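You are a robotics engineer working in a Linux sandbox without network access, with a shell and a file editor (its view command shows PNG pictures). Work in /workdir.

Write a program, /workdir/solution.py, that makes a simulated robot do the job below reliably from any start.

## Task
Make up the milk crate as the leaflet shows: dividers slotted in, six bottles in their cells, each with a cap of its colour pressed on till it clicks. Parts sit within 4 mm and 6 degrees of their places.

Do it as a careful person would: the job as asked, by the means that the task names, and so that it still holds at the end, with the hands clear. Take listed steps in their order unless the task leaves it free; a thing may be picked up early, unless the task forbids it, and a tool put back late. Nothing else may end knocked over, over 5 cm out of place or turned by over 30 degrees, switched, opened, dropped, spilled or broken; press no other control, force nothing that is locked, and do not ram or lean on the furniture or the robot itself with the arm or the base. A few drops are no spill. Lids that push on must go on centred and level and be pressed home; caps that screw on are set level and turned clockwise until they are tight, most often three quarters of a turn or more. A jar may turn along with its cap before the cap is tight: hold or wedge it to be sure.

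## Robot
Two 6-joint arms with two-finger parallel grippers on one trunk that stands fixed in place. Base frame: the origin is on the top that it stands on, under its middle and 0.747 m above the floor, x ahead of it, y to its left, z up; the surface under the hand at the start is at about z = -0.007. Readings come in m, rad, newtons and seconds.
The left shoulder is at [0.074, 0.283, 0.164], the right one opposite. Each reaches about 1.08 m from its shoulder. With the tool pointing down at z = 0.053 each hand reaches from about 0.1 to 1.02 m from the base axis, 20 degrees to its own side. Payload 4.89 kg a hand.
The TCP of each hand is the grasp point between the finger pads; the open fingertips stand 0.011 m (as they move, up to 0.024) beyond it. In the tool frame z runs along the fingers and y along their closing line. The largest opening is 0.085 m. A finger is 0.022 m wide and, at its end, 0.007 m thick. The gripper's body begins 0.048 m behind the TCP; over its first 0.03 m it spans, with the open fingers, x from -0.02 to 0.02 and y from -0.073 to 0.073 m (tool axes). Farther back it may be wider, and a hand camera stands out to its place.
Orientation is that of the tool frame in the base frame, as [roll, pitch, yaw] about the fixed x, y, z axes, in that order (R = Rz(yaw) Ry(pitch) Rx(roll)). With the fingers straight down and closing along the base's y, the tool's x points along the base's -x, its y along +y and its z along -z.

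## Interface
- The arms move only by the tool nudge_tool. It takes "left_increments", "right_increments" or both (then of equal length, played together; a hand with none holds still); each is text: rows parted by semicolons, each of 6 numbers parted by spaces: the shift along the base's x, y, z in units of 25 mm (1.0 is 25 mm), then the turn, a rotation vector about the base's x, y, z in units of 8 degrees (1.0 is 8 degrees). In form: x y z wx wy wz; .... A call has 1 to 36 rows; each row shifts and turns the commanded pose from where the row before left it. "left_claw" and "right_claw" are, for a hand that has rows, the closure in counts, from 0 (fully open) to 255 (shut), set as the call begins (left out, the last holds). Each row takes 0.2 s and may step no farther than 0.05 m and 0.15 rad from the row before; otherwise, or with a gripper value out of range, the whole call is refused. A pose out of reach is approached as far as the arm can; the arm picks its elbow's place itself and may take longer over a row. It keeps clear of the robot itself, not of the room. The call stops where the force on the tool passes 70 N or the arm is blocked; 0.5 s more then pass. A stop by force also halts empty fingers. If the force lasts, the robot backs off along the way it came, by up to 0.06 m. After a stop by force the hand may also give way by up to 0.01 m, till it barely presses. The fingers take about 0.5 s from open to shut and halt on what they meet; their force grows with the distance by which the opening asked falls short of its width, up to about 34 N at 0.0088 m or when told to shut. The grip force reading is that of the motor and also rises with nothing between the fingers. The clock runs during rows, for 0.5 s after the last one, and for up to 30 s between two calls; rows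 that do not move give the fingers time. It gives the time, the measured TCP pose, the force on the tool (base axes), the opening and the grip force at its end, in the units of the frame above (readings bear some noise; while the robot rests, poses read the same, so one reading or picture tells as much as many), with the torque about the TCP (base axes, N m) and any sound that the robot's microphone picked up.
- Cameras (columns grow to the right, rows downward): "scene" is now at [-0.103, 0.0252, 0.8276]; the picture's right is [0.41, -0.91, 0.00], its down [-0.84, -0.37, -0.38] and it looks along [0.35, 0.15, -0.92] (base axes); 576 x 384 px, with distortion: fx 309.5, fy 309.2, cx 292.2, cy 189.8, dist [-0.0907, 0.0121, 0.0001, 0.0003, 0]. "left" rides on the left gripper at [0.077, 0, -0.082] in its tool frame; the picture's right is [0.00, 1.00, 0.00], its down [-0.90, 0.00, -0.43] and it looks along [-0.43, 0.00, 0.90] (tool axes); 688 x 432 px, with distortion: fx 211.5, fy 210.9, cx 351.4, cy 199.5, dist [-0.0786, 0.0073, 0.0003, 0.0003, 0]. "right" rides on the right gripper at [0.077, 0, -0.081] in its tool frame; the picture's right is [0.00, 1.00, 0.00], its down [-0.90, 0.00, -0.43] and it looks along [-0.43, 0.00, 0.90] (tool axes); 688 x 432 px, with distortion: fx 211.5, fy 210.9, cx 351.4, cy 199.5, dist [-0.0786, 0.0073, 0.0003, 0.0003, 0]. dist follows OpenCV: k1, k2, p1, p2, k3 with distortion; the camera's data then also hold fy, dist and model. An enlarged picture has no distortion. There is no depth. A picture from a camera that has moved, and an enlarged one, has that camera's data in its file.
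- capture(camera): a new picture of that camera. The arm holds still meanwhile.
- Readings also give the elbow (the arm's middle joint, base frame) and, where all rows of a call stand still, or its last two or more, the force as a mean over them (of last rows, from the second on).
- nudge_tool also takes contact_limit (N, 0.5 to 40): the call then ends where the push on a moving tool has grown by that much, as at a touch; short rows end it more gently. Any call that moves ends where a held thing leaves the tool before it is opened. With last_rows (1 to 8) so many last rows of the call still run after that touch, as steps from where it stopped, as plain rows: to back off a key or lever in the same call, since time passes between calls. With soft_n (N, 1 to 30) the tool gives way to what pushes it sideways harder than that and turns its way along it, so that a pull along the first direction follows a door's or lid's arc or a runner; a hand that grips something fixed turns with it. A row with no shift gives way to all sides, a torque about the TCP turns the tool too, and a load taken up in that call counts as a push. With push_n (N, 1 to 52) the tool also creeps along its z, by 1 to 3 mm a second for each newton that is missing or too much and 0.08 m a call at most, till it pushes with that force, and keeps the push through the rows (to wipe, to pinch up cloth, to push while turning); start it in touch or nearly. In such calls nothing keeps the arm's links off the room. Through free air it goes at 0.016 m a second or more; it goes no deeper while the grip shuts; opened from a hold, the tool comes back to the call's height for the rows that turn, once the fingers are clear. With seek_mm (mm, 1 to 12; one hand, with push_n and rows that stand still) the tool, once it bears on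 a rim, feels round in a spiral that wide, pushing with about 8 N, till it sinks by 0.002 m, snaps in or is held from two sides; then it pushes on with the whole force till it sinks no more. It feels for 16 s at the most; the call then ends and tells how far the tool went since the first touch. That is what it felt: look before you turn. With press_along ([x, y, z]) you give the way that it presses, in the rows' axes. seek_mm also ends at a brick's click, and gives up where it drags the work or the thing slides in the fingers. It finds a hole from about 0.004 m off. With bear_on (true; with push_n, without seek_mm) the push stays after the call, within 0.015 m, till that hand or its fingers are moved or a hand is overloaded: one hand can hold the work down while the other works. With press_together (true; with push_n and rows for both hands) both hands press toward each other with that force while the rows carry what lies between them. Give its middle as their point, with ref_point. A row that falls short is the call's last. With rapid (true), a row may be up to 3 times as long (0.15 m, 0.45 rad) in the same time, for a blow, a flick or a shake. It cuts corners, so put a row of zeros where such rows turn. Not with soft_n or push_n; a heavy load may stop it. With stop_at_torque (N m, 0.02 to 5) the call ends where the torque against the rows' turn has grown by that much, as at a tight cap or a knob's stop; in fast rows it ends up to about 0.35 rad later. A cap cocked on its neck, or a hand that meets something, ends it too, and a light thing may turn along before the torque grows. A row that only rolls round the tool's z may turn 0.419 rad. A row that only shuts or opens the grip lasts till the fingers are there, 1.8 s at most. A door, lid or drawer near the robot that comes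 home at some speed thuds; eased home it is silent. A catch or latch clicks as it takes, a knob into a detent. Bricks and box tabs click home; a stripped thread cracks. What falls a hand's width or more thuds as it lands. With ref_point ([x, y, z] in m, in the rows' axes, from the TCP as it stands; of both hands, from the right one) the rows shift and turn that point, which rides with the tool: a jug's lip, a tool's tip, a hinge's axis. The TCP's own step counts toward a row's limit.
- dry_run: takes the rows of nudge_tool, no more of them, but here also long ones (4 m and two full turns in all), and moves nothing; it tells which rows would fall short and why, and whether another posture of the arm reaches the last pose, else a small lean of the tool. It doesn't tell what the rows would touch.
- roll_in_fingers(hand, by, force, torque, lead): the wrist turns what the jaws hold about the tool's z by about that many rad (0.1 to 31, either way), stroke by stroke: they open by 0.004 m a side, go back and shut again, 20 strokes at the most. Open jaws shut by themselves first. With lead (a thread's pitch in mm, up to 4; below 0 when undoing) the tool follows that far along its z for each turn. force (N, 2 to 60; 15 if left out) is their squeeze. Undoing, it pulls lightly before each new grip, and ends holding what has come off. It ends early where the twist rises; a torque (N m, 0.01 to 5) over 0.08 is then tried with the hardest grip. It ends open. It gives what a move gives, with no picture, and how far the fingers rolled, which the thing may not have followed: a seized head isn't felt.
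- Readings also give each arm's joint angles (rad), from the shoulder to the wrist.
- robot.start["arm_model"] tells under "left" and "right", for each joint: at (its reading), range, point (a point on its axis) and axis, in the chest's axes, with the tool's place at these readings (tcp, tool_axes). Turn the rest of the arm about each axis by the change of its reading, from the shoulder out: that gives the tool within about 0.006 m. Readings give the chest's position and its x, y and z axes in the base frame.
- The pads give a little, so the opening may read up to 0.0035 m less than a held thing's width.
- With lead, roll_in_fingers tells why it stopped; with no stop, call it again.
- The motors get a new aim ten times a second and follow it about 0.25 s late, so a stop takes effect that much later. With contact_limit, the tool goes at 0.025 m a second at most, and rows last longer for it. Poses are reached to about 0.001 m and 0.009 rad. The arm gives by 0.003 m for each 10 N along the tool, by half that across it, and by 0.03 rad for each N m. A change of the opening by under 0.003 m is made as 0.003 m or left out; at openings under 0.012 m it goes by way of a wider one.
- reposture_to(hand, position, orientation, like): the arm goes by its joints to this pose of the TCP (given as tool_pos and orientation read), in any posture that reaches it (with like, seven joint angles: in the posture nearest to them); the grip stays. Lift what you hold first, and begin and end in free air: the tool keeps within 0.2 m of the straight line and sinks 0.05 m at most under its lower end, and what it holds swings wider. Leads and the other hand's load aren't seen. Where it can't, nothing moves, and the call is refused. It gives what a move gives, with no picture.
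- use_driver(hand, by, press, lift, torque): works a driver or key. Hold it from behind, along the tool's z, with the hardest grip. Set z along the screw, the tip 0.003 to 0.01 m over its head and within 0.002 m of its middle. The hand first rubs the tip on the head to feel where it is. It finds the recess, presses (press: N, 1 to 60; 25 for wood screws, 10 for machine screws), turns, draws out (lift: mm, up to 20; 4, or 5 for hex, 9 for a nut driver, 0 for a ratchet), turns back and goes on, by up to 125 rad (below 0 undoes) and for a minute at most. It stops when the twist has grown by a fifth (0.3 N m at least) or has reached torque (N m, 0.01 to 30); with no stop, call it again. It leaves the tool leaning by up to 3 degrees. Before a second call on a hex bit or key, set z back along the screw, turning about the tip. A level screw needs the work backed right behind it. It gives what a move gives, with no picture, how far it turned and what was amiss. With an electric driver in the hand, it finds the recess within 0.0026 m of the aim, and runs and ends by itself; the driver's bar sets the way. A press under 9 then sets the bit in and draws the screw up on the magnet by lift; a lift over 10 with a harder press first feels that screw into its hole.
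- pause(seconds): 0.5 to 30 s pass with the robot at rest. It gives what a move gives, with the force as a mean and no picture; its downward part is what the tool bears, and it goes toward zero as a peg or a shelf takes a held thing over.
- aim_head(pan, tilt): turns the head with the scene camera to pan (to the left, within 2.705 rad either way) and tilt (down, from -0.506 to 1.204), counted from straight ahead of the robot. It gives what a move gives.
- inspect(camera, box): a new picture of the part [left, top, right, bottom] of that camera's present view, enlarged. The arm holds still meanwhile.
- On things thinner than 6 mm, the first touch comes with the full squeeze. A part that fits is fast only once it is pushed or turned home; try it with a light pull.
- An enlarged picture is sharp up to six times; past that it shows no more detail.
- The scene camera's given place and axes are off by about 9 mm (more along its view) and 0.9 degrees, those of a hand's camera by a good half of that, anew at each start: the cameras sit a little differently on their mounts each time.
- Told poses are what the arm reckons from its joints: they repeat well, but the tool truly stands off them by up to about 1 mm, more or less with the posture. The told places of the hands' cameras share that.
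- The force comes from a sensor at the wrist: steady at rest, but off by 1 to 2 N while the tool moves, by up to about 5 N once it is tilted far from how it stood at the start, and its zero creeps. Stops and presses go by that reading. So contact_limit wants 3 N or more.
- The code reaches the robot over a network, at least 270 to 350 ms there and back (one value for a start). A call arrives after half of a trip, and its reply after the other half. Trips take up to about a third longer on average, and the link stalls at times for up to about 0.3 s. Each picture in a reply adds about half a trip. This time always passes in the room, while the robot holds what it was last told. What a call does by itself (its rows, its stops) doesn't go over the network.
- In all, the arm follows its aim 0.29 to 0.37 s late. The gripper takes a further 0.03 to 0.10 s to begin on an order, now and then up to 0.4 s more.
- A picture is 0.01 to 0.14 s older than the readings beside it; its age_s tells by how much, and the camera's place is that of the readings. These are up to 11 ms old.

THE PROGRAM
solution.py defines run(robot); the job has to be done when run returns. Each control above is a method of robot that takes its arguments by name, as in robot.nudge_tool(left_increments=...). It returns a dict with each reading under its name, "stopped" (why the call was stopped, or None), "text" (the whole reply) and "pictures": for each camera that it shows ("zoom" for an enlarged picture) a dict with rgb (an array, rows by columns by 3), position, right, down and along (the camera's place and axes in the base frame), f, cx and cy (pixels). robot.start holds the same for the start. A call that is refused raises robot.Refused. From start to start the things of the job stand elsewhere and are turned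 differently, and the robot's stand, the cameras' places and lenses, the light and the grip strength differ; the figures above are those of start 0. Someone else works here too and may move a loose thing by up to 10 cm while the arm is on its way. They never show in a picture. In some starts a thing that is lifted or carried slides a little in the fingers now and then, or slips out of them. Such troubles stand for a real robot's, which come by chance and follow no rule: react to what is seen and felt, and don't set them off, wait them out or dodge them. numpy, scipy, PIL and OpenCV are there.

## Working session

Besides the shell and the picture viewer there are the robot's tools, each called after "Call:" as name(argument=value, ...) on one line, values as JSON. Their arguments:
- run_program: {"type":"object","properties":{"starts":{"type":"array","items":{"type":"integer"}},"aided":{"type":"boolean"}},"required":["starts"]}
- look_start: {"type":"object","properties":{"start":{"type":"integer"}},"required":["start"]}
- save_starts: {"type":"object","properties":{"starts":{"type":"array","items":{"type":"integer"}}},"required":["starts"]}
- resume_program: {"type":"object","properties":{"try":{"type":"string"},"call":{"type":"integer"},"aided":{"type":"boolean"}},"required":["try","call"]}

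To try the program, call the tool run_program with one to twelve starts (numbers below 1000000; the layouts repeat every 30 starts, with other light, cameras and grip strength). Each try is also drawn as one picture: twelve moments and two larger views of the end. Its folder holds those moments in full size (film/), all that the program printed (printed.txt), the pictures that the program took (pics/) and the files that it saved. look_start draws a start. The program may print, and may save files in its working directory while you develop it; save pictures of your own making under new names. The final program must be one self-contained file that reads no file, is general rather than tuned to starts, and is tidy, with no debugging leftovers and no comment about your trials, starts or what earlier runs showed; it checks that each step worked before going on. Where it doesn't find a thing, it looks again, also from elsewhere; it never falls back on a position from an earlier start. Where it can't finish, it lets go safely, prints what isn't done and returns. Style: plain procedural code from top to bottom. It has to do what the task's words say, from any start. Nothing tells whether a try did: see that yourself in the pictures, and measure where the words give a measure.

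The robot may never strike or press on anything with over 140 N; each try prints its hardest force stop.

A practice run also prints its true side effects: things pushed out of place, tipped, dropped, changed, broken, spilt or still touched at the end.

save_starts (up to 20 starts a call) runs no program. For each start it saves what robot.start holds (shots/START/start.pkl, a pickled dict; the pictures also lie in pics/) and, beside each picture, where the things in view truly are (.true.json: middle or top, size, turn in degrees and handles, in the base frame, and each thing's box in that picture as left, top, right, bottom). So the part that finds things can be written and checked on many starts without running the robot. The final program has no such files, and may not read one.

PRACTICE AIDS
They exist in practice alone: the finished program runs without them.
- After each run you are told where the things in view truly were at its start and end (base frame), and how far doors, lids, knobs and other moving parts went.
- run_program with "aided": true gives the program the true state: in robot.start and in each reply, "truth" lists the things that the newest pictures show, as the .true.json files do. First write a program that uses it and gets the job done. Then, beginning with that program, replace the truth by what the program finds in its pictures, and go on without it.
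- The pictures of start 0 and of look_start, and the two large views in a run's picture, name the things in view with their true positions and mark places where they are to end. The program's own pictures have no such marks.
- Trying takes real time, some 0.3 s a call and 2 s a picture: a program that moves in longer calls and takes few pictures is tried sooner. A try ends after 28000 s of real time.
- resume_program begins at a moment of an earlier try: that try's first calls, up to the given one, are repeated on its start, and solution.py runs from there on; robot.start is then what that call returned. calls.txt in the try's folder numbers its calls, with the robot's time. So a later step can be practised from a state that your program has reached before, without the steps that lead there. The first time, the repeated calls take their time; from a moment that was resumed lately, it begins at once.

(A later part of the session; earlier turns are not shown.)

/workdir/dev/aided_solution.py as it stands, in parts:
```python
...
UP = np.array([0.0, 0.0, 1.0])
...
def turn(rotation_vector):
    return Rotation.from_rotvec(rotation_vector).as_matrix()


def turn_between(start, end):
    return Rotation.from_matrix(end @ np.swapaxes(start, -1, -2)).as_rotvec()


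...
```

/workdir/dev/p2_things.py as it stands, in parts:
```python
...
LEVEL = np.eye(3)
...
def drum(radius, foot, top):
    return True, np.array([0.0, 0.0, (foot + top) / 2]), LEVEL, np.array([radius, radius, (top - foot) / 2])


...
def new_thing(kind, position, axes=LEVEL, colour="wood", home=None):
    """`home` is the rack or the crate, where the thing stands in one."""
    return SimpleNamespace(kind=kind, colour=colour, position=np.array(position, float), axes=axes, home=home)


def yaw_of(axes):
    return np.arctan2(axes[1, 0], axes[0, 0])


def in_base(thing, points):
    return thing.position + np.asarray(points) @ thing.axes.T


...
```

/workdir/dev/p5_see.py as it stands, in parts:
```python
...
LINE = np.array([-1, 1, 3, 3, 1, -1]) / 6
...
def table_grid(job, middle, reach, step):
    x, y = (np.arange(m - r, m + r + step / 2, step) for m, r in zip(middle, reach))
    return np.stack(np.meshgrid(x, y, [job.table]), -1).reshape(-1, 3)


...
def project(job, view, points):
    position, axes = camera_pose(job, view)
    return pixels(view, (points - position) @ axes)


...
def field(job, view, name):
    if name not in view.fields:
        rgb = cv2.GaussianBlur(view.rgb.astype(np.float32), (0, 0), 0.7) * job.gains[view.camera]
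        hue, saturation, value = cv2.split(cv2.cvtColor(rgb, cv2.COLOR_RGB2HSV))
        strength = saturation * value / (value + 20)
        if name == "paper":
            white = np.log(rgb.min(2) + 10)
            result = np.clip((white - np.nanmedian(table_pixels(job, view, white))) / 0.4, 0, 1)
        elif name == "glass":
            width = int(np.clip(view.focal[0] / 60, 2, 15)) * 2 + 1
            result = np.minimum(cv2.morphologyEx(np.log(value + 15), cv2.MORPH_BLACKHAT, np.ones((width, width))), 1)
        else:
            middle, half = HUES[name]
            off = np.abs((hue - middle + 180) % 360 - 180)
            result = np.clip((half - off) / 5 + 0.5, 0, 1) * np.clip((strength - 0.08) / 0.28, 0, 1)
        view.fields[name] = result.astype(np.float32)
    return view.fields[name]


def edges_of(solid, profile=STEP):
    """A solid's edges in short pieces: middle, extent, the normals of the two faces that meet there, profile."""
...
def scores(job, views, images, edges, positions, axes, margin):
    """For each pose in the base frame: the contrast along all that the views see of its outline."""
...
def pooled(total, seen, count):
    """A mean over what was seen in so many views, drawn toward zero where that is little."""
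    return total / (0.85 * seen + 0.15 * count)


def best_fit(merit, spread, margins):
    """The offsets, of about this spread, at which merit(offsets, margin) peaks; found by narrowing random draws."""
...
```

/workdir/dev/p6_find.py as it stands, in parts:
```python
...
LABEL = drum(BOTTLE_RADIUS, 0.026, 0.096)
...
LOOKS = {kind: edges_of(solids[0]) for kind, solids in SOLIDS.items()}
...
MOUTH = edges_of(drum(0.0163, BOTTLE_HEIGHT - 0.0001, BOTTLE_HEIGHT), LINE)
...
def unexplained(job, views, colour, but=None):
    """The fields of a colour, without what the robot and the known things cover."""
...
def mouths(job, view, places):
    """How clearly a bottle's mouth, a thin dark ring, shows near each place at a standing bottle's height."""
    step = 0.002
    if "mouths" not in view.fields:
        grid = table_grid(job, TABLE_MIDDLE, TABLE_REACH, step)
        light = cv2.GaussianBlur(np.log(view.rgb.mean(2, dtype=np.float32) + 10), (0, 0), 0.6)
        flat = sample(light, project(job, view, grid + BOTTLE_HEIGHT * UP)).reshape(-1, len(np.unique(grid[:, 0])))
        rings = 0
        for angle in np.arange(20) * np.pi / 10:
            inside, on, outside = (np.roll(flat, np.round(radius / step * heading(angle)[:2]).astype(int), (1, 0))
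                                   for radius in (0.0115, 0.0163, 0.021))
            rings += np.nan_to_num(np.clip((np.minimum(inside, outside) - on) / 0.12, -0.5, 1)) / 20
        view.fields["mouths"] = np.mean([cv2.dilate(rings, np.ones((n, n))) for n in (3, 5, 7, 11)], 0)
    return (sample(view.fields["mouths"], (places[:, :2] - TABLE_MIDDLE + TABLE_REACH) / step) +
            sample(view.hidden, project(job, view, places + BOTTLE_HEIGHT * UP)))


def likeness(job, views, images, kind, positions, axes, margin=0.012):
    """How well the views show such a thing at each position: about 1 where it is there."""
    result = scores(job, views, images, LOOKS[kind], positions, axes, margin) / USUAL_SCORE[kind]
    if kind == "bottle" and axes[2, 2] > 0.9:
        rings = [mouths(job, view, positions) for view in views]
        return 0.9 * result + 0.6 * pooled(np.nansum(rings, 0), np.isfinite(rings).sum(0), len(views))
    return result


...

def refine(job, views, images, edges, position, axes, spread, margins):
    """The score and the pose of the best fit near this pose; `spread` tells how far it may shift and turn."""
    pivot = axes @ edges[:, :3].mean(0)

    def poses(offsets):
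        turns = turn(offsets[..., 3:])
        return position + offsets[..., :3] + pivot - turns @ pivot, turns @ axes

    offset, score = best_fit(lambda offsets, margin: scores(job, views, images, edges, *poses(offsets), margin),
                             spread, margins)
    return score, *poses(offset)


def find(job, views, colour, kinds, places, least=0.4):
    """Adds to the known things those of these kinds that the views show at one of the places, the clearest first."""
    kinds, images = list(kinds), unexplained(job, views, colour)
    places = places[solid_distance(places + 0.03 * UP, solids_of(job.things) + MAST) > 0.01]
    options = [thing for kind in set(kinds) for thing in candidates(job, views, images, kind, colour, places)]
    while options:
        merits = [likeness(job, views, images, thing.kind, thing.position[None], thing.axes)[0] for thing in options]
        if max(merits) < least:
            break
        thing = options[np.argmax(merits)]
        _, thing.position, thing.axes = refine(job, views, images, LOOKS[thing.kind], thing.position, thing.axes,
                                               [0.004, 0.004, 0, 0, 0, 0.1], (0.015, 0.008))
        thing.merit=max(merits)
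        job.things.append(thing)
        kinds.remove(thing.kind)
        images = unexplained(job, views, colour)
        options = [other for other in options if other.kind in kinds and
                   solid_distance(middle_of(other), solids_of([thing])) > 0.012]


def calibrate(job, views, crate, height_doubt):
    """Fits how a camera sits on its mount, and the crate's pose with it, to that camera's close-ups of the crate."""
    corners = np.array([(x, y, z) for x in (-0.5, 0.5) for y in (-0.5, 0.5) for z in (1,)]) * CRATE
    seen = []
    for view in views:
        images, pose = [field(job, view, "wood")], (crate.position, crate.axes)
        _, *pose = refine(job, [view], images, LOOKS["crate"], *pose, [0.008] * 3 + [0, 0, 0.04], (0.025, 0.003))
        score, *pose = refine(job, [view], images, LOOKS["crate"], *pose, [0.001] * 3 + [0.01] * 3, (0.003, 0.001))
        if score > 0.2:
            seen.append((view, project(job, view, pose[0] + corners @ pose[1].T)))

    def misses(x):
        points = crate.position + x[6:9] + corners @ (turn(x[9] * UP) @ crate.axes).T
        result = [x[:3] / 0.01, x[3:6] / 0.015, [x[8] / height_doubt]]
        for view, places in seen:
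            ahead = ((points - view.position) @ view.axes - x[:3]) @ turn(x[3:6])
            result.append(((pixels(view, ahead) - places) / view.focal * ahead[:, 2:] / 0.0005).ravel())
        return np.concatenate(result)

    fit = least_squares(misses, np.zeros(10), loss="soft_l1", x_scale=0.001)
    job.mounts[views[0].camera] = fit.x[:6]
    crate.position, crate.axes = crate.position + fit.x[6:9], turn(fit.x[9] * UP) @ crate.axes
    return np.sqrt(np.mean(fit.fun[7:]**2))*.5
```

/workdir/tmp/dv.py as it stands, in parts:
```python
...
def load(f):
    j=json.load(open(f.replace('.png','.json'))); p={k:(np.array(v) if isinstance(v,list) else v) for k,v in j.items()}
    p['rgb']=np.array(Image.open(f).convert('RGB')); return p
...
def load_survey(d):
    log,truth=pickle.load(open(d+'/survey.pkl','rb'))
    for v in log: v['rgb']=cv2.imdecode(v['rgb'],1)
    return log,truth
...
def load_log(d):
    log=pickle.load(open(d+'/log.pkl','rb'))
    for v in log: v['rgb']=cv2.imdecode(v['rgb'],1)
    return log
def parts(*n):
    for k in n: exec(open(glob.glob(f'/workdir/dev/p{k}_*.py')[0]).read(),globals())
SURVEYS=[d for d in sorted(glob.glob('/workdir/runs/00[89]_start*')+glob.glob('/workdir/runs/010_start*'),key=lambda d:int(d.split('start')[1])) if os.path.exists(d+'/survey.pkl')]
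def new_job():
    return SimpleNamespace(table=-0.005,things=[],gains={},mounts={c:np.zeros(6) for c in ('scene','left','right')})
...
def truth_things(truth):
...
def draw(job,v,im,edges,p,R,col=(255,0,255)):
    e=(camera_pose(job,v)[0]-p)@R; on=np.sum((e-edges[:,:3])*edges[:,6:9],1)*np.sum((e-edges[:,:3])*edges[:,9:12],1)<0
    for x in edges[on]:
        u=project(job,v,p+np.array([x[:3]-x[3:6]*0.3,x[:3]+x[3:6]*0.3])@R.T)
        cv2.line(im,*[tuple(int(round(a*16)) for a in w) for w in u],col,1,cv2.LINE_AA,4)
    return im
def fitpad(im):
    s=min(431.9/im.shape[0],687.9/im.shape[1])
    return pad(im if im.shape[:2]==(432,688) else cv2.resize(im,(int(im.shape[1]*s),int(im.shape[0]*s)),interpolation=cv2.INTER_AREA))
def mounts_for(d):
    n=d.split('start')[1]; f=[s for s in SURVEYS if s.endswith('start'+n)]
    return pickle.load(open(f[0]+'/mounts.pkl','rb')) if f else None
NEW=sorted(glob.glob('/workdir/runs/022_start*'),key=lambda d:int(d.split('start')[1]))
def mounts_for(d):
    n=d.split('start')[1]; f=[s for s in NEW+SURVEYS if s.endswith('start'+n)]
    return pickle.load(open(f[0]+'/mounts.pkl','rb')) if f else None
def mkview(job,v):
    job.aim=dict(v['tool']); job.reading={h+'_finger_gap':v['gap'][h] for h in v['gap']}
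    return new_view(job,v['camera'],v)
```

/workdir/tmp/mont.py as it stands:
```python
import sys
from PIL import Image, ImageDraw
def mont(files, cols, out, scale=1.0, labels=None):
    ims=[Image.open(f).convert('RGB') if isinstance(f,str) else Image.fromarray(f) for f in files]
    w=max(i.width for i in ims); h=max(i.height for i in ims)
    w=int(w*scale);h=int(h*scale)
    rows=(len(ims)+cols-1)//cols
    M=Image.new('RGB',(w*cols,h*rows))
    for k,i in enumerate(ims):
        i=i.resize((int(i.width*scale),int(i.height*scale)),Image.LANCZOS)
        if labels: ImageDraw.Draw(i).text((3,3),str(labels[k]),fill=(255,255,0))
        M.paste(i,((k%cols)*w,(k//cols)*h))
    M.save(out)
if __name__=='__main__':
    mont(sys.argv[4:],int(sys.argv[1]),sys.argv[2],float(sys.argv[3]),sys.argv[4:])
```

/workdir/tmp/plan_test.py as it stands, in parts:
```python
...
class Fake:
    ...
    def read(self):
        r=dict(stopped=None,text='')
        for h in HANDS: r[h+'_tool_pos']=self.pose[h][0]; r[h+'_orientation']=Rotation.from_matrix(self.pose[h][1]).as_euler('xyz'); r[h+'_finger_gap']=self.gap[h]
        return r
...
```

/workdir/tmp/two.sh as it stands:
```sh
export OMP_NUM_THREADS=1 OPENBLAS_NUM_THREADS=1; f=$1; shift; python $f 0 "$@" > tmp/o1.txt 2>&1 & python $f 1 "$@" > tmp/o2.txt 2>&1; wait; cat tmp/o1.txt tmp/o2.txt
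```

View /workdir/tmp/m1.png

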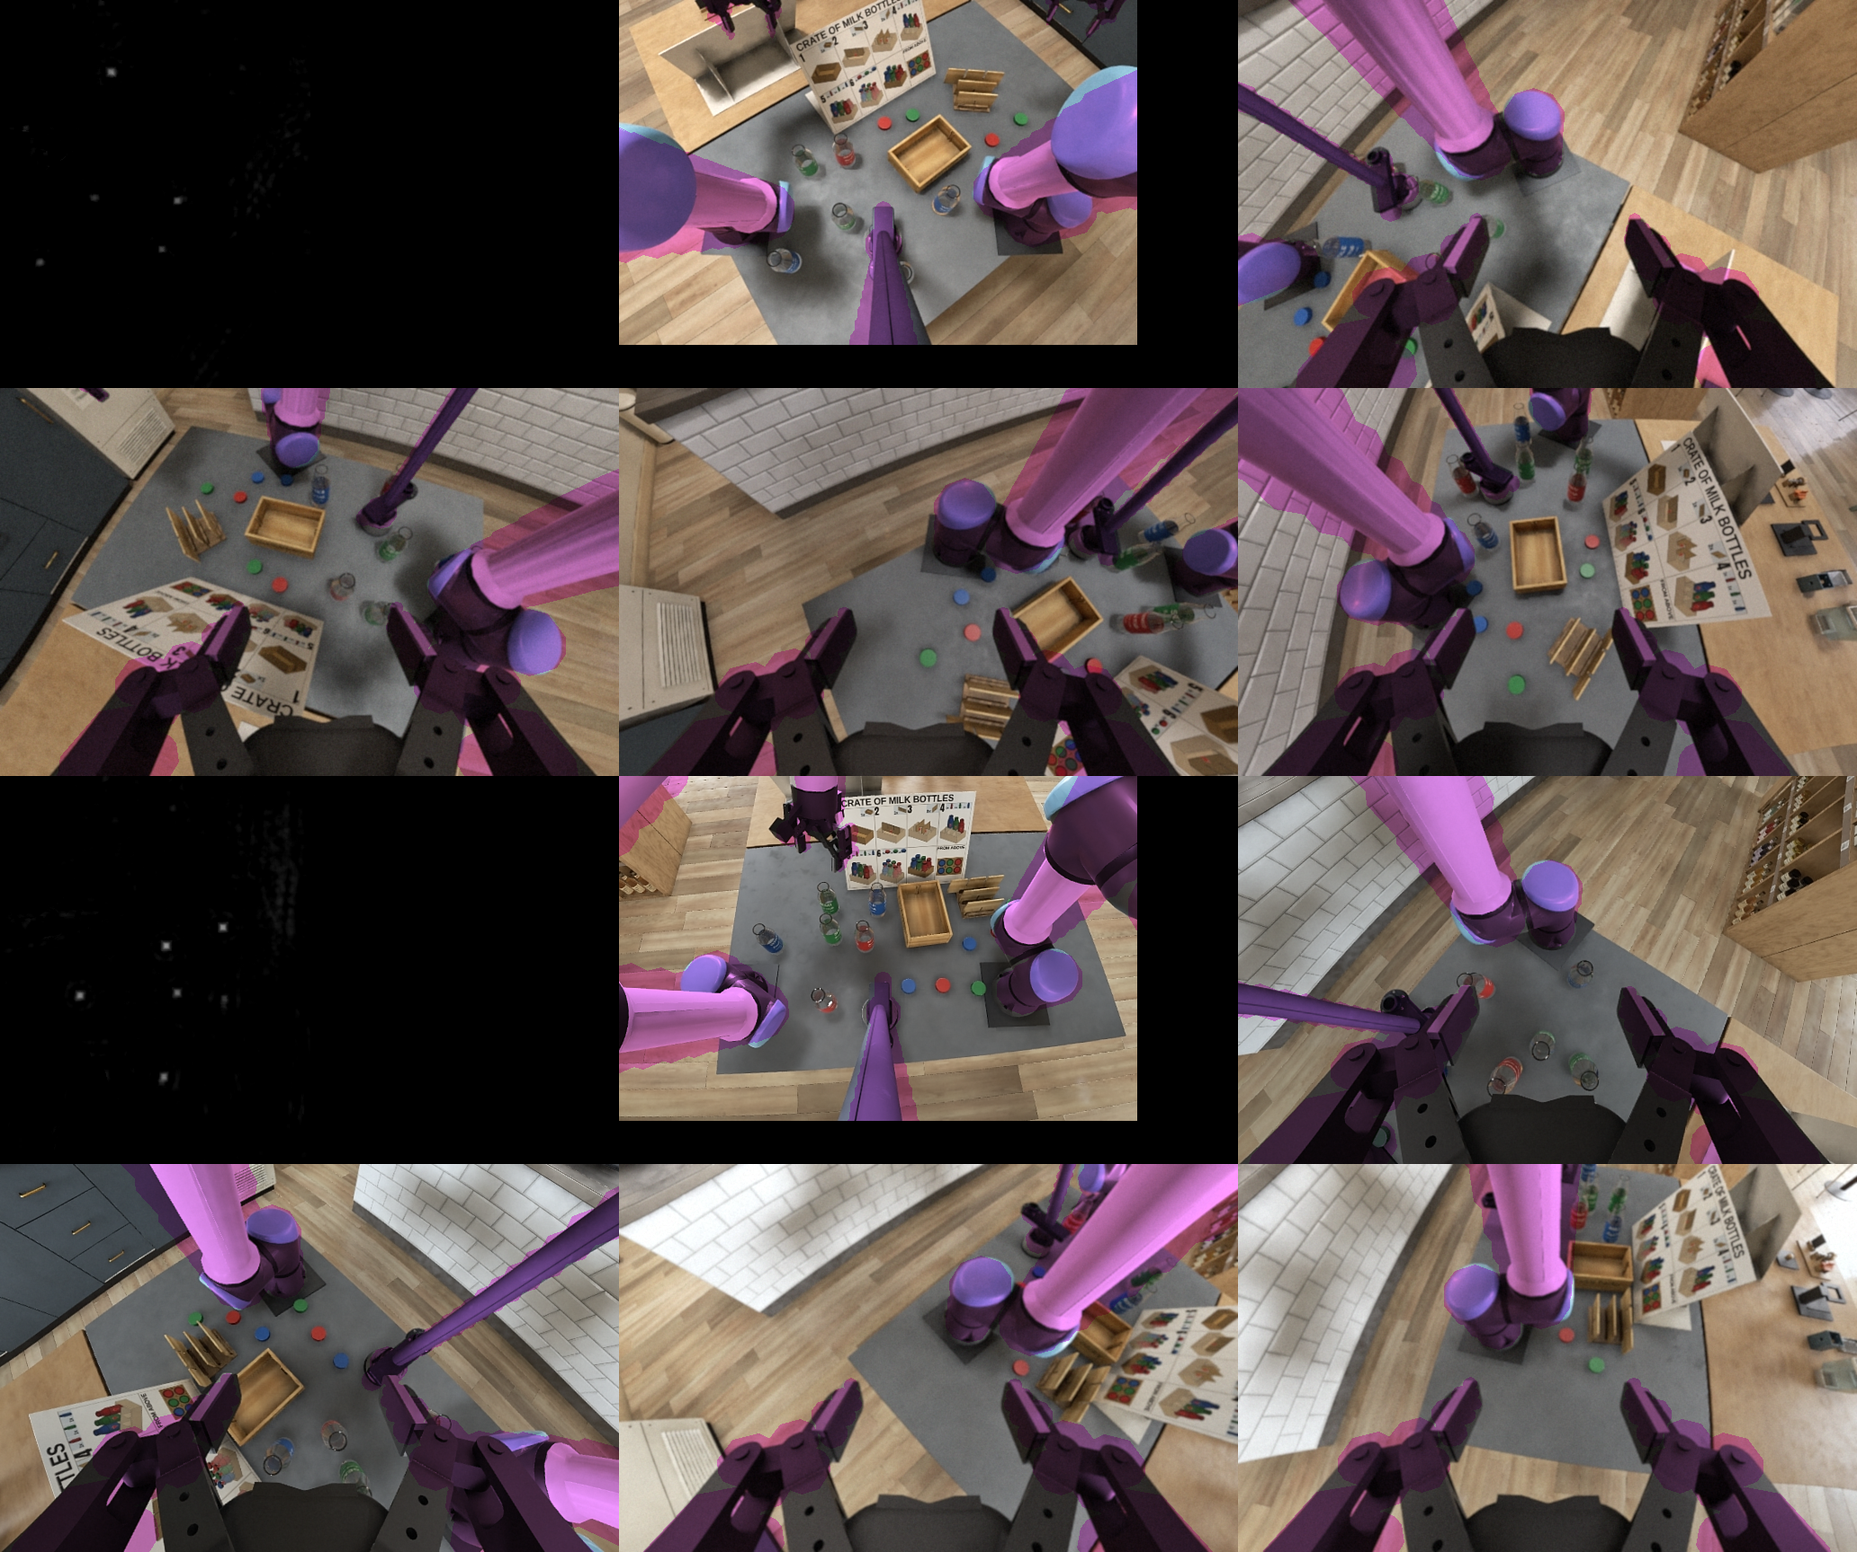

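```bash
cd /workdir && cat > tmp/a.py <<'E'
exec(open('tmp/dv.py').read())
parts(0,1,2,3,4,5,6)
ims=[]
for d in NEW:
    log,truth=load_survey(d); job=new_job(); T=truth_things(truth); job.mounts=mounts_for(d); job.table=T[0].position[2]
    out=d[-7:]+' %s %s'%((job.mounts['scene'][:3]*1000).round(),np.degrees(job.mounts['scene'][3:]).round(1))
    for k in (0,1):
        v=mkview(job,log[3]); B=[t for t in T if t.kind=='bottle']
        if len(ims)<6:
            im=v.rgb.copy()
            for o in T: draw(job,v,im,np.r_[LOOKS[o.kind],MOUTH] if o.kind=='bottle' else LOOKS[o.kind],o.position,o.axes)
            ims.append(cv2.resize(im[60:330,120:460],None,fx=2,fy=2))
        out+=' %s'%np.array([mouths(job,v,t.position[None])[0] for t in B]).round(1); job.mounts['scene']*=0
    print(out)
mont(ims,2,'tmp/m1.png',0.9)
E
python tmp/a.py
```

```text
_start0 [-0. -2. -6.] [ 0.9  0.2 -0.1] [-0.  -0.1 -0.   nan  0.1 -0. ] [-0.1  0.4  0.   nan -0.   0.1]
_start2 [-0.  2.  4.] [ 0.5 -0.2  0.1] [ 0.  -0.1 -0.2  0.1 -0.2 -0.2] [ 0.4  0.2  0.   0.6 -0.2  0.1]
_start4 [-0. -2. -6.] [-0.  -0.9  0.3] [-0.1 -0.1 -0.1  nan -0.1 -0.2] [-0.  -0.1  0.1  nan  0.1 -0.1]
_start5 [-0.  2.  5.] [ 0.6 -0.5  0.2] [0.4 0.7 0.6 0.2 0.7 0.6] [0.6 0.7 0.3 0.4 0.9 0.7]
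_start7 [-0.  3.  8.] [ 0.3 -0.6  0.2] [0.7 0.8 0.6 0.6 0.7 0.6] [ 0.1  0.2  0.1  0.1 -0.   0.1]
start10 [  0.  -3. -12.] [ 0.9  0.3 -0.1] [ 0.2 -0.  -0.1 -0.  -0.1  0. ] [-0.1 -0.  -0.  -0.  -0.1  0. ]
start11 [ 0. -2. -8.] [ 0.5 -0.   0. ] [0.3 0.2 0.4 0.4 0.5 0.3] [-0.1 -0.  -0.2 -0.1  0.1 -0. ]
start16 [-0.  4. 17.] [-0.3 -0.2  0.1] [-0.   0.   0.  -0.   0.1  0.1] [-0.  -0.1 -0.1  0.  -0.1  0. ]
start25 [-0.  0.  1.] [ 0.5 -0.4  0.1] [0.9 0.5 0.9 0.4 0.6 0.1] [0.9 0.8 0.8 0.5 0.3 0.6]
start29 [ 0.  4. 23.] [-0.2  0.1 -0. ] [-0.1 -0.1  0.   nan -0.1 -0.1] [-0.  -0.1  0.   nan -0.1 -0.1]
start36 [-0.  4. 29.] [ 0.8  0.6 -0.2] [-0.   nan  0.2 -0.1  0.5  0.6] [-0.  -0.2 -0.   nan -0.1 -0. ]
start45 [-0.  2.  5.] [-0.2 -0.5  0.2] [-0.  -0.  -0.  -0.1 -0.1 -0. ] [ 0.  -0.1 -0.1 -0.1 -0.1 -0.1]
```

```bash
cd /workdir && sed -i 's/return total \/ (0.85 \* seen + 0.15 \* count)/return total \/ (0.75 * seen + 0.25 * np.sqrt(count))/' dev/p5_see.py && sed -i 's/for n in (3, 5, 7, 11)/for n in (3, 7, 11, 17)/; s/return 0.9 \* result + 0.6 \*/return 1.2 * result + 0.6 */' dev/p6_find.py && python - <<'E'
exec(open('tmp/dv.py').read())
for d in NEW:
    m=pickle.load(open(d+'/mounts.pkl','rb')); m['scene']*=0; pickle.dump(m,open(d+'/mounts.pkl','wb'))
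E
sh tmp/two.sh tmp/t1.py A | cut -d'|' -f1,5-; sh tmp/two.sh tmp/t1.py old | cut -d'|' -f1,5- | sed -E 's/ c(1\.[0-9]+|\.[7-9][0-9])\([0-5]\)//g; s/ b(1\.[0-9]+|\.[7-9][0-9])\([0-5]\)//g'
```

```text
_start0 | b.94(7) c.93(4) c.93(3) b.72(4) | c.86(6) c.81(4) b.60(4) b.44(5) | c.91(2) b.85(4) c.84(6) b.45(9) 19s
_start4 | b1.04(20) L1.04(20) c.86(4) c.84(5) | c.63(4) c.59(4) b.54(6) b.49(5) | c.90(4) c.67(4) b.58(1) b.53(7) 18s
_start7 | b1.03(7) c.94(8) b.92(8) c.88(9) | c.81(9) b.78(9) b.68(11) c.64(10) | b1.07(6) c1.00(8) b.84(9) c.79(9) 19s
start11 | b1.01(5) b1.01(8) c.82(6) c.57(9) | c.76(7) c.72(7) b.67(7) b.64(8) | c.90(6) c.76(7) b.68(6) b.69(9) 18s
start25 | b.84(4) b.80(7) c.73(7) c.61(6) | c.79(8) b.69(8) c.58(9) b.35(6) | b.81(4) c.81(4) c.80(6) b.73(6) 19s
start36 | c1.08(2) c.91(5) b.84(4) b.78(4) | c1.02(5) b.79(1) b.75(2) c.57(3) | c1.08(3) c.89(2) b.88(2) L.69(3) 18s
_start2 | b1.13(4) c.94(7) c.93(3) b.44(12) | c.92(8) c.79(5) b.67(2) b.58(5) | c.97(9) c.96(7) b.87(5) b.83(4) 18s
_start5 | b1.11(2) b1.05(4) c1.04(3) c1.00(3) | b.85(5) c.83(1) c.81(3) b.74(8) | c1.09(2) c1.01(1) b.99(5) b.84(4) 18s
start10 | b.99(3) c.92(4) c.88(4) b.74(5) | c.96(5) c.93(5) b.60(3) b.59(6) b.21(X) | b.97(3) c.96(6) b.88(6) c.86(5) 19s
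start16 | c.90(3) b.85(7) b.66(8) c.61(5) | c.66(3) c.61(7) b.46(8) b.28(10) | c.68(5) b.61(4) c.57(12) b.54(4) 19s
start29 | c.94(5) b.92(4) b.72(6) c.46(5) b.44(X) c.35(X) | c.86(8) b.82(8) c.79(7) b.56(5) | b.77(5) b.63(5) c.61(2) c.57(1) 19s
start45 | c.95(6) L.92(28) c.79(3) b.64(9) c.26(X) | c.89(6) c.68(4) b.62(11) b.69(11) | b.89(7) c.83(5) c.78(6) b.60(5) 18s
_start0 | | | 21s
_start2 | b.67(1) | | b.66(3) 20s
_start4 | L1.00(22) | b.65(1) | 20s
_start6 | | | L.86(0) 20s
_start8 | | | 19s
start10 | | | 20s
start12 | | L.72(1) | 19s
start14 | | | 19s
start16 | | b.67(1) | 20s
start19 | | | 20s
start21 | | b.67(2) c.63(1) b.52(1) | b.50(2) 19s
start23 | | | 20s
start25 | | c.68(1) | 20s
start27 | | | 20s
start31 | L1.05(0) | L.76(0) | 20s
start36 | | | L.72(4) 21s
start45 | L.79(29) L.31(X) c.29(X) | | 20s
_start1 | L.89(2) | L.74(1) | 20s
_start3 | | | 19s
_start5 | | | 20s
_start7 | | | 19s
_start9 | | | 20s
start11 | | | 20s
start13 | | | 18s
start15 | L.91(27) | | 19s
start17 | | | 19s
start20 | | | 19s
start22 | | | 20s
start24 | | b.78(6) | 19s
start26 | | b.68(2) | c.24(X) 20s
start29 | | | 21s
start34 | L.73(18) | | 21s
start42 | | | 20s
start58 | | | 20s
```

```bash
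cd /workdir && cat > tmp/a.py <<'E'
exec(open('tmp/dv.py').read())
parts(0,1,2,3,4,5,6)
ims=[]
GL=np.r_[edges_of(drum(0.0275,0.001,0.1)),edges_of(drum(0.0175,0.122,0.145))]
GL=GL[(GL[:,2]<0.026)|(GL[:,2]>0.125)]
for d in SURVEYS+NEW:
    if int(d.split('start')[1])%30 not in (1,4,6,12,15): continue
    log,truth=load_survey(d); job=new_job(); T=truth_things(truth); job.mounts=mounts_for(d); job.table=T[0].position[2]
    V=[mkview(job,v) for v in log if v['tag']!='S' and 'dist' in v and v['camera']!='scene']
    for t in T:
        if t.kind!='bottle' or t.tilt<45: continue
        job.things=[o for o in T if o is not t and o.kind!='rack']
        find(job,V,t.colour,['bottle'],table_grid(job,t.centre[:2],(.08,.08),.01)); o=job.things[-1]
        I=unexplained(job,V,o.colour,o); mid=in_base(o,LABEL[1]); out=d[5:]+' '+t.colour
        G1=unexplained(job,V,'glass',o)
        G2=[np.minimum(cv2.morphologyEx(np.log(cv2.GaussianBlur(v.rgb.astype(np.float32),(0,0),.7)+10),cv2.MORPH_GRADIENT,np.ones((3,3))).max(2)/.25,1)+0*g for v,g in zip(V,G1)]
        res=[]
        for k in range(4):
            R=turn(k*np.pi/2*UP)@o.axes
            s,p,R=refine(job,V,I,edges_of(LABEL),mid-R@LABEL[1],R,[.003,.003,0,0,0,.2],(.008,.003))
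            g=[scores(job,V,G,np.c_[GL[:,:12],np.tile(LINE,(len(GL),1))],p[None],R,.006)[0] for G in (G1,G2)]
            res.append((s+g[1],p,R)); out+=' | %.2f %.3f %.2f %4.0f'%(s,*g,np.degrees(np.arccos(np.clip(R[:,2]@t.axes[:,2],-1,1))))
        print(out)
        _,p,R=max(res,key=lambda r:r[0]); v=max(zip(V,I),key=lambda a:scores(job,[a[0]],[a[1]],edges_of(LABEL),p[None],R,.003)[0])[0]
        ims.append(cv2.resize(cv2.getRectSubPix(draw(job,v,v.rgb.copy(),GL,p,R),(120,120),tuple(map(float,project(job,v,mid)))),None,fx=2.5,fy=2.5))
mont(ims,6,'tmp/m1.png',0.9)
E
python tmp/a.py
```

```text
dir/runs/008_start1 green | 0.35 0.044 0.80  180 | 0.35 0.046 0.81  180 | 0.35 0.062 0.58    0 | 0.35 0.062 0.58    0
dir/runs/008_start1 red | 0.50 0.065 0.72  180 | 0.50 0.031 0.47    1 | 0.50 0.031 0.47    0 | 0.50 0.064 0.72  179
dir/runs/008_start4 red | 0.33 0.025 0.50  178 | 0.33 0.022 0.49  180 | 0.33 0.084 0.77    2 | 0.33 0.072 0.75    4
dir/runs/008_start6 blue | 0.50 0.074 0.69    2 | 0.50 0.076 0.69    2 | 0.50 0.022 0.38  178 | 0.50 0.022 0.38  178
dir/runs/009_start12 green | 0.33 0.065 0.79    0 | 0.33 0.066 0.79    1 | 0.33 0.034 0.55  180 | 0.33 0.035 0.55  180
dir/runs/009_start15 red | 0.34 0.036 0.38  178 | 0.34 0.087 0.71    3 | 0.34 0.085 0.72    2 | 0.34 0.030 0.37  177
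dir/runs/010_start31 green | 0.33 0.027 0.86    0 | 0.18 0.013 0.21   87 | 0.33 0.026 0.55  180 | 0.18 0.017 0.31   93
dir/runs/010_start31 red | 0.47 0.068 0.89  180 | 0.45 0.028 0.53    1 | 0.47 0.028 0.54    0 | 0.45 0.071 0.89  179
dir/runs/010_start34 red | 0.18 0.010 0.19   69 | 0.24 0.080 0.65    0 | 0.18 0.016 0.23  111 | 0.24 0.018 0.37  180
dir/runs/010_start36 blue | 0.36 0.075 0.68    0 | 0.35 0.078 0.67    1 | 0.36 0.028 0.37  180 | 0.35 0.029 0.35  178
dir/runs/010_start45 red | 0.30 0.026 0.36    1 | 0.30 0.025 0.36    1 | 0.30 0.094 0.81  179 | 0.29 0.093 0.82  179
dir/runs/022_start4 red | 0.28 0.045 0.61  177 | 0.28 0.044 0.61  177 | 0.28 0.068 0.78    3 | 0.28 0.068 0.78    3
dir/runs/022_start36 blue | 0.30 0.113 0.82    2 | 0.30 0.047 0.42  175 | 0.30 0.047 0.41  178 | 0.30 0.097 0.78    5
dir/runs/022_start45 red | 0.37 0.037 0.51    2 | 0.37 0.037 0.51    2 | 0.37 0.079 0.85  178 | 0.37 0.077 0.85  178
```

View /workdir/tmp/m1.png

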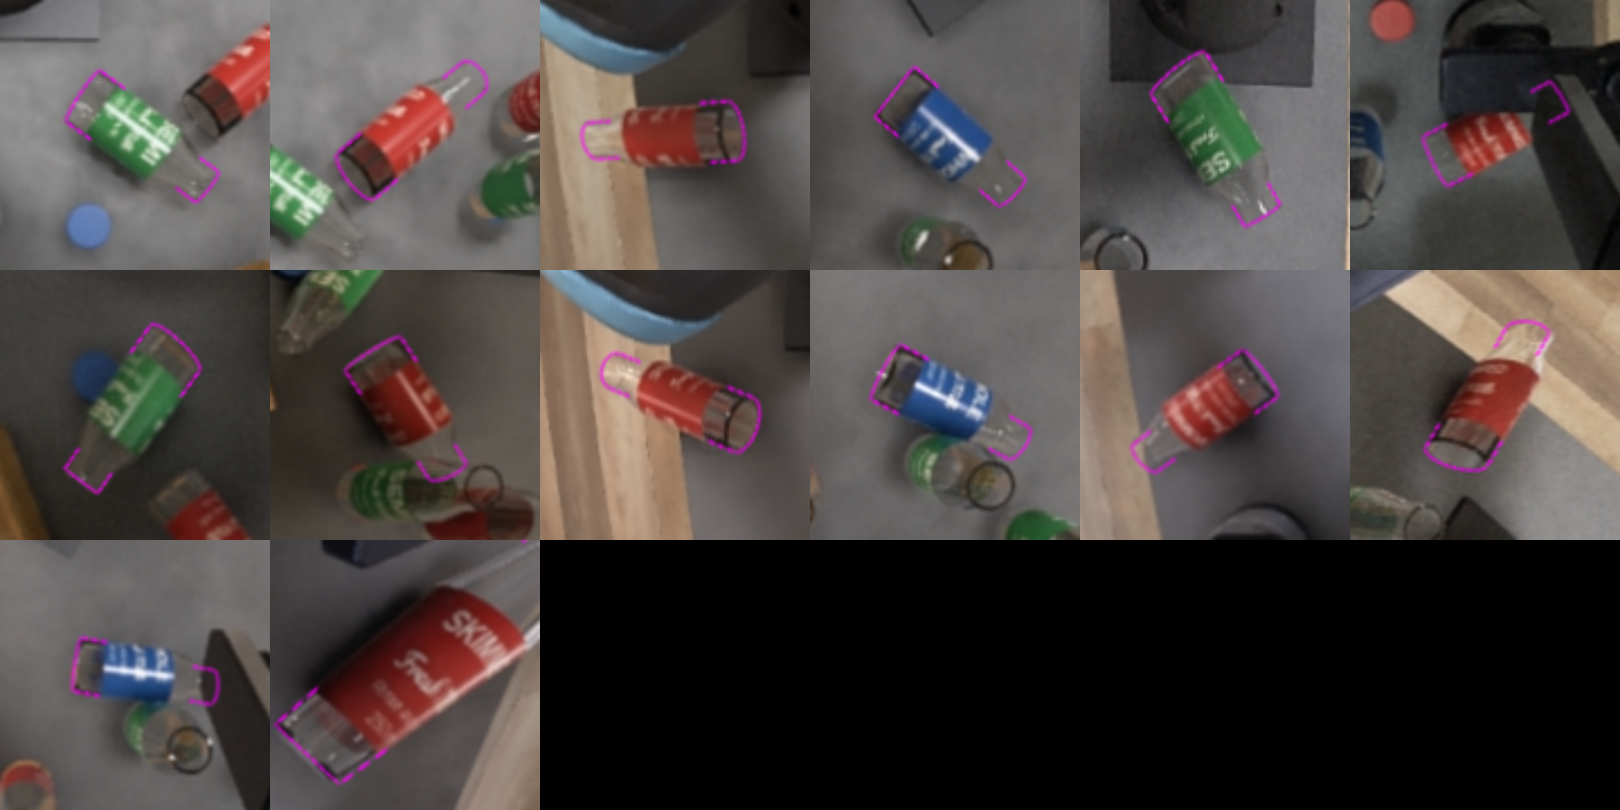

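```bash
cd /workdir && python - <<'E'
s=open('dev/p5_see.py').read()
s=s.replace('''        elif name == "glass":
''','''        elif name == "glass":
            result = np.minimum(cv2.morphologyEx(np.log(rgb + 10), cv2.MORPH_GRADIENT, np.ones((3, 3))).max(2) / 0.25, 1)
        elif name == "mouth":
''')
open('dev/p5_see.py','w').write(s)
s=open('dev/p6_find.py').read()
a=s.index('def refine'); b=s.index('def find')
s=s[:a]+'''def refine(job, views, looks, position, axes, spread, margins, frame=LEVEL):
    """The score and the pose that best suit the looks (fields, edges), within a spread of shifts and turns."""
    pivot = axes @ looks[0][1][:, :3].mean(0)

    def poses(offsets):
        turns = turn(offsets[..., 3:] @ frame.T)
        return position + offsets[..., :3] @ frame.T + pivot - turns @ pivot, turns @ axes

    def merit(offsets, margin):
        return sum(scores(job, views, images, edges, *poses(offsets), margin) for images, edges in looks)

    offset, score = best_fit(merit, spread, margins)
    return score, *poses(offset)


'''+s[b:]
s=s.replace('refine(job, views, images, LOOKS[thing.kind], thing','refine(job, views, [(images, LOOKS[thing.kind])], thing')
s=s.replace('images, pose = [field(job, view, "wood")], (','looks, pose = [([field(job, view, "wood") + view.hidden], LOOKS["crate"])], (').replace('[view], images, LOOKS["crate"],','[view], looks,')
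s=s.replace('view.fields["mouths"]','view.fields["rings"]').replace('"mouths" not in','"rings" not in')
open('dev/p6_find.py','w').write(s)
E
cat > tmp/t3.py <<'E'
exec(open('tmp/dv.py').read())
parts(0,1,2,3,4,5,6)
ims=[];lab=[]
KINDS=sys.argv[2]
for n in (0,5,7,10,11,16)[int(sys.argv[1])::2]:
    d='runs/014_start%d'%n; log=load_log(d); job=new_job(); job.mounts=mounts_for(d)
    for v in log[:3]: mkview(job,v)
    job.table=truth_things(log[0]['truth'])[0].position[2]+.001
    for v in log:
        if v['tag']!='over' or 'dist' in v or KINDS not in v['kind']: continue
        w=mkview(job,v); T=truth_things(v['truth']); p,A=v['tool'][v['camera']]; k=v['kind']
        hp,hA=p+A@v['hold']['position'],A@v['hold']['axes']; H={'bottle':.073,'cap':.007}.get(k,.037)
        t=min([t for t in T if t.kind==k],key=lambda t:np.linalg.norm(t.position-hp))
        if k=='bottle': looks=[([field(job,w,'mouth')],MOUTH),([field(job,w,t.colour)],LOOKS[k])]
        else: looks=[([field(job,w,t.colour)],LOOKS[k])]
        s,fp,fA=refine(job,[w],looks,hp,hA,[.003,.0007,.003,0,.03,0],(.008,.002 if k=='bottle' else .001),A)
        e1=(fp+fA[:,2]*H-t.centre)@A*1000
        c=[t for t in T if t.kind=='crate']; im=draw(job,w,w.rgb.copy(),np.concatenate([l[1] for l in looks]),fp,fA)
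        job.things=[new_thing(k,fp,fA,t.colour)]; out=''
        if k=='cap':
            b=min([t for t in T if t.kind=='bottle'],key=lambda t:np.linalg.norm(t.position[:2]-hp[:2]))
            s2,cp,cA=refine(job,[w],[(unexplained(job,[w],'mouth'),MOUTH)],b.position+[.002,-.002,.001],LEVEL,[.003,.003,0,0,0,0],(.008,.002)); e2=(cp-b.position)@A*1000
            draw(job,w,im,MOUTH,cp,cA)
        elif c:
            c=c[0]; s2,cp,cA=refine(job,[w],[(unexplained(job,[w],'wood'),LOOKS['crate'])],c.position+[.003,-.003,.001],c.axes,[.004,.004,0,0,0,.03],(.012,.0015)); e2=(cp-c.position)@A*1000
            out='yaw %.1f'%np.degrees(yaw_of(cA@c.axes.T)); draw(job,w,im,LOOKS['crate'],cp,cA)
        else: continue
        print(n,v['camera'][0],k[:5],'tl',v['hold']['tilt'],'%.2f'%s,e1.round(1),'pitch %.1f/%.0f'%(np.degrees(turn_between(hA,fA)@A[:,1]),t.tilt),'| %.2f'%s2,e2[:2].round(1),out,'| rel',(e1-e2)[:2].round(1),flush=True)
        ims.append(fitpad(im))
if sys.argv[1]=='0': mont(ims[:9],3,'tmp/m1.png',0.85)
E
sh tmp/two.sh tmp/t3.py bottle
```

```text
0 l bottl tl 0.6 0.70 [-0.2 -0.1 -0.2] pitch -0.5/1 | 0.59 [-0.1 -1.3] yaw -0.1 | rel [-0.1  1.3]
0 r bottl tl 0 1.10 [ 0.   0.  -1.1] pitch -0.6/0 | 0.48 [ 0.6 -1. ] yaw -0.5 | rel [-0.6  1. ]
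0 r bottl tl 0 0.72 [-1.5 -0.1 -0.1] pitch -0.6/0 | 0.48 [-0.  -0.6] yaw -0.3 | rel [-1.5  0.5]
0 r bottl tl 0 0.73 [-0.9 -0.1 -0.3] pitch -0.2/0 | 0.42 [ 0.5 -0.2] yaw -0.5 | rel [-1.4  0.1]
0 l bottl tl 0 0.90 [ 0.3 -0.6 -0.6] pitch -0.1/0 | 0.36 [0.1 0.3] yaw -0.2 | rel [ 0.1 -0.9]
0 l bottl tl 0 1.14 [-0.3 -0.2  0.6] pitch -0.4/0 | 0.40 [ 0.8 -0.8] yaw -0.3 | rel [-1.1  0.6]
7 r bottl tl 0 0.98 [-0.6  0.2 -1.6] pitch 0.4/0 | 0.50 [-0.7 -0.1] yaw -0.2 | rel [0.1 0.2]
7 r bottl tl 0 0.88 [-0.1 -0.3 -1.6] pitch 0.2/1 | 0.50 [0.4 0.8] yaw 0.1 | rel [-0.5 -1.1]
7 r bottl tl 0 0.71 [-1.2  0.3 -1.9] pitch -0.7/1 | 0.50 [0.4 0.4] yaw -0.1 | rel [-1.6 -0. ]
7 r bottl tl 0 1.02 [-0.7 -0.6 -0.9] pitch -0.2/0 | 0.45 [-0.9  0.4] yaw -0.1 | rel [ 0.2 -1. ]
7 r bottl tl 0 0.95 [-1.1 -0.7 -1.2] pitch -0.6/0 | 0.49 [0.2 0.5] yaw -0.2 | rel [-1.2 -1.2]
7 r bottl tl 0 0.85 [-0.9  0.1 -2.2] pitch -0.8/0 | 0.47 [1.4 0.4] yaw -0.1 | rel [-2.3 -0.2]
11 r bottl tl 0 0.81 [-0.2  0.6 -1.3] pitch -0.9/0 | 0.52 [ 1.1 -0.4] yaw 0.3 | rel [-1.2  1. ]
11 r bottl tl 0 0.95 [-0.6 -0.5 -1.6] pitch -0.5/0 | 0.43 [ 1.  -1.5] yaw 0.2 | rel [-1.7  1. ]
11 r bottl tl 0 0.89 [-0.3  0.1 -0.9] pitch -0.6/0 | 0.42 [ 0.1 -0.8] yaw 0.5 | rel [-0.5  1. ]
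11 r bottl tl 0 0.89 [-0.8  0.1 -1.4] pitch -0.5/1 | 0.36 [ 1.3 -1.1] yaw 0.4 | rel [-2.1  1.2]
11 l bottl tl 0 0.97 [-0.1  0.2 -1.6] pitch -0.6/0 | 0.49 [ 0.9 -0.9] yaw 0.0 | rel [-1.   1.1]
5 r bottl tl 0 0.86 [-4.9  1.3  0.3] pitch -2.6/0 | 0.57 [ 0.4 -0.6] yaw 0.4 | rel [-5.3  1.9]
5 r bottl tl 0 0.98 [-1.2  0.3 -2.3] pitch -1.2/0 | 0.53 [0.9 0. ] yaw 0.4 | rel [-2.1  0.3]
5 r bottl tl 0 0.86 [-0.4  0.1 -2.8] pitch -0.7/1 | 0.52 [-0.3 -0.4] yaw 0.5 | rel [-0.   0.6]
5 r bottl tl 0 1.00 [-0.5  0.4 -1. ] pitch 0.4/0 | 0.43 [1.3 1.1] yaw 0.4 | rel [-1.8 -0.7]
5 r bottl tl 0 1.04 [ 0.8  0.1 -2. ] pitch -0.3/0 | 0.32 [0.4 0.5] yaw 0.3 | rel [ 0.4 -0.4]
5 r bottl tl 0 0.88 [ 0.1  0.9 -2.1] pitch -0.6/0 | 0.41 [1.1 0.8] yaw 0.6 | rel [-1.   0.1]
10 r bottl tl 0 0.83 [-1.   0.  -1.7] pitch -0.2/1 | 0.53 [0.1 0.4] yaw 0.1 | rel [-1.1 -0.4]
10 r bottl tl 0 0.78 [-0.4 -0.3 -2.6] pitch -0.5/1 | 0.48 [ 0.7 -0.3] yaw -0.3 | rel [-1.1  0. ]
10 l bottl tl 0 0.97 [ 0.4  0.6 -0.9] pitch -0.1/0 | 0.52 [-0.9  0.1] yaw -0.1 | rel [1.2 0.4]
10 l bottl tl 0 0.97 [-0.5  0.5 -0.7] pitch -1.0/0 | 0.48 [ 0.1 -1. ] yaw -0.1 | rel [-0.6  1.5]
10 l bottl tl 0 0.98 [-0.2  1.  -1. ] pitch -0.5/0 | 0.43 [-0.2  0.1] yaw -0.2 | rel [0.  0.9]
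10 l bottl tl 0 0.86 [-0.3  0.  -1.2] pitch -0.4/0 | 0.47 [ 0.2 -0.4] yaw -0.1 | rel [-0.5  0.4]
16 l bottl tl 0 0.93 [-0.2  0.2 -1. ] pitch -0.3/0 | 0.59 [ 0.3 -0.6] yaw -0.6 | rel [-0.5  0.8]
16 l bottl tl 0 1.25 [ 0.3  0.1 -0.5] pitch 0.3/0 | 0.46 [0.9 0.1] yaw -0.5 | rel [-0.7 -0.1]
16 l bottl tl 0 1.01 [0.3 1.2 0. ] pitch -0.6/0 | 0.53 [ 0.7 -0.6] yaw -0.7 | rel [-0.4  1.8]
16 l bottl tl 0 0.96 [ 0.6  0.1 -0.6] pitch -0.6/0 | 0.50 [-0.3 -0.3] yaw -0.5 | rel [1.  0.5]
16 l bottl tl 0 0.95 [ 0.6  0.2 -0.4] pitch -0.2/0 | 0.48 [0.5 0.3] yaw -0.5 | rel [ 0.  -0.1]
16 l bottl tl 0 1.12 [ 1.1 -0.2 -0.2] pitch 0.2/0 | 0.44 [1.7 0.6] yaw -0.4 | rel [-0.6 -0.7]
```

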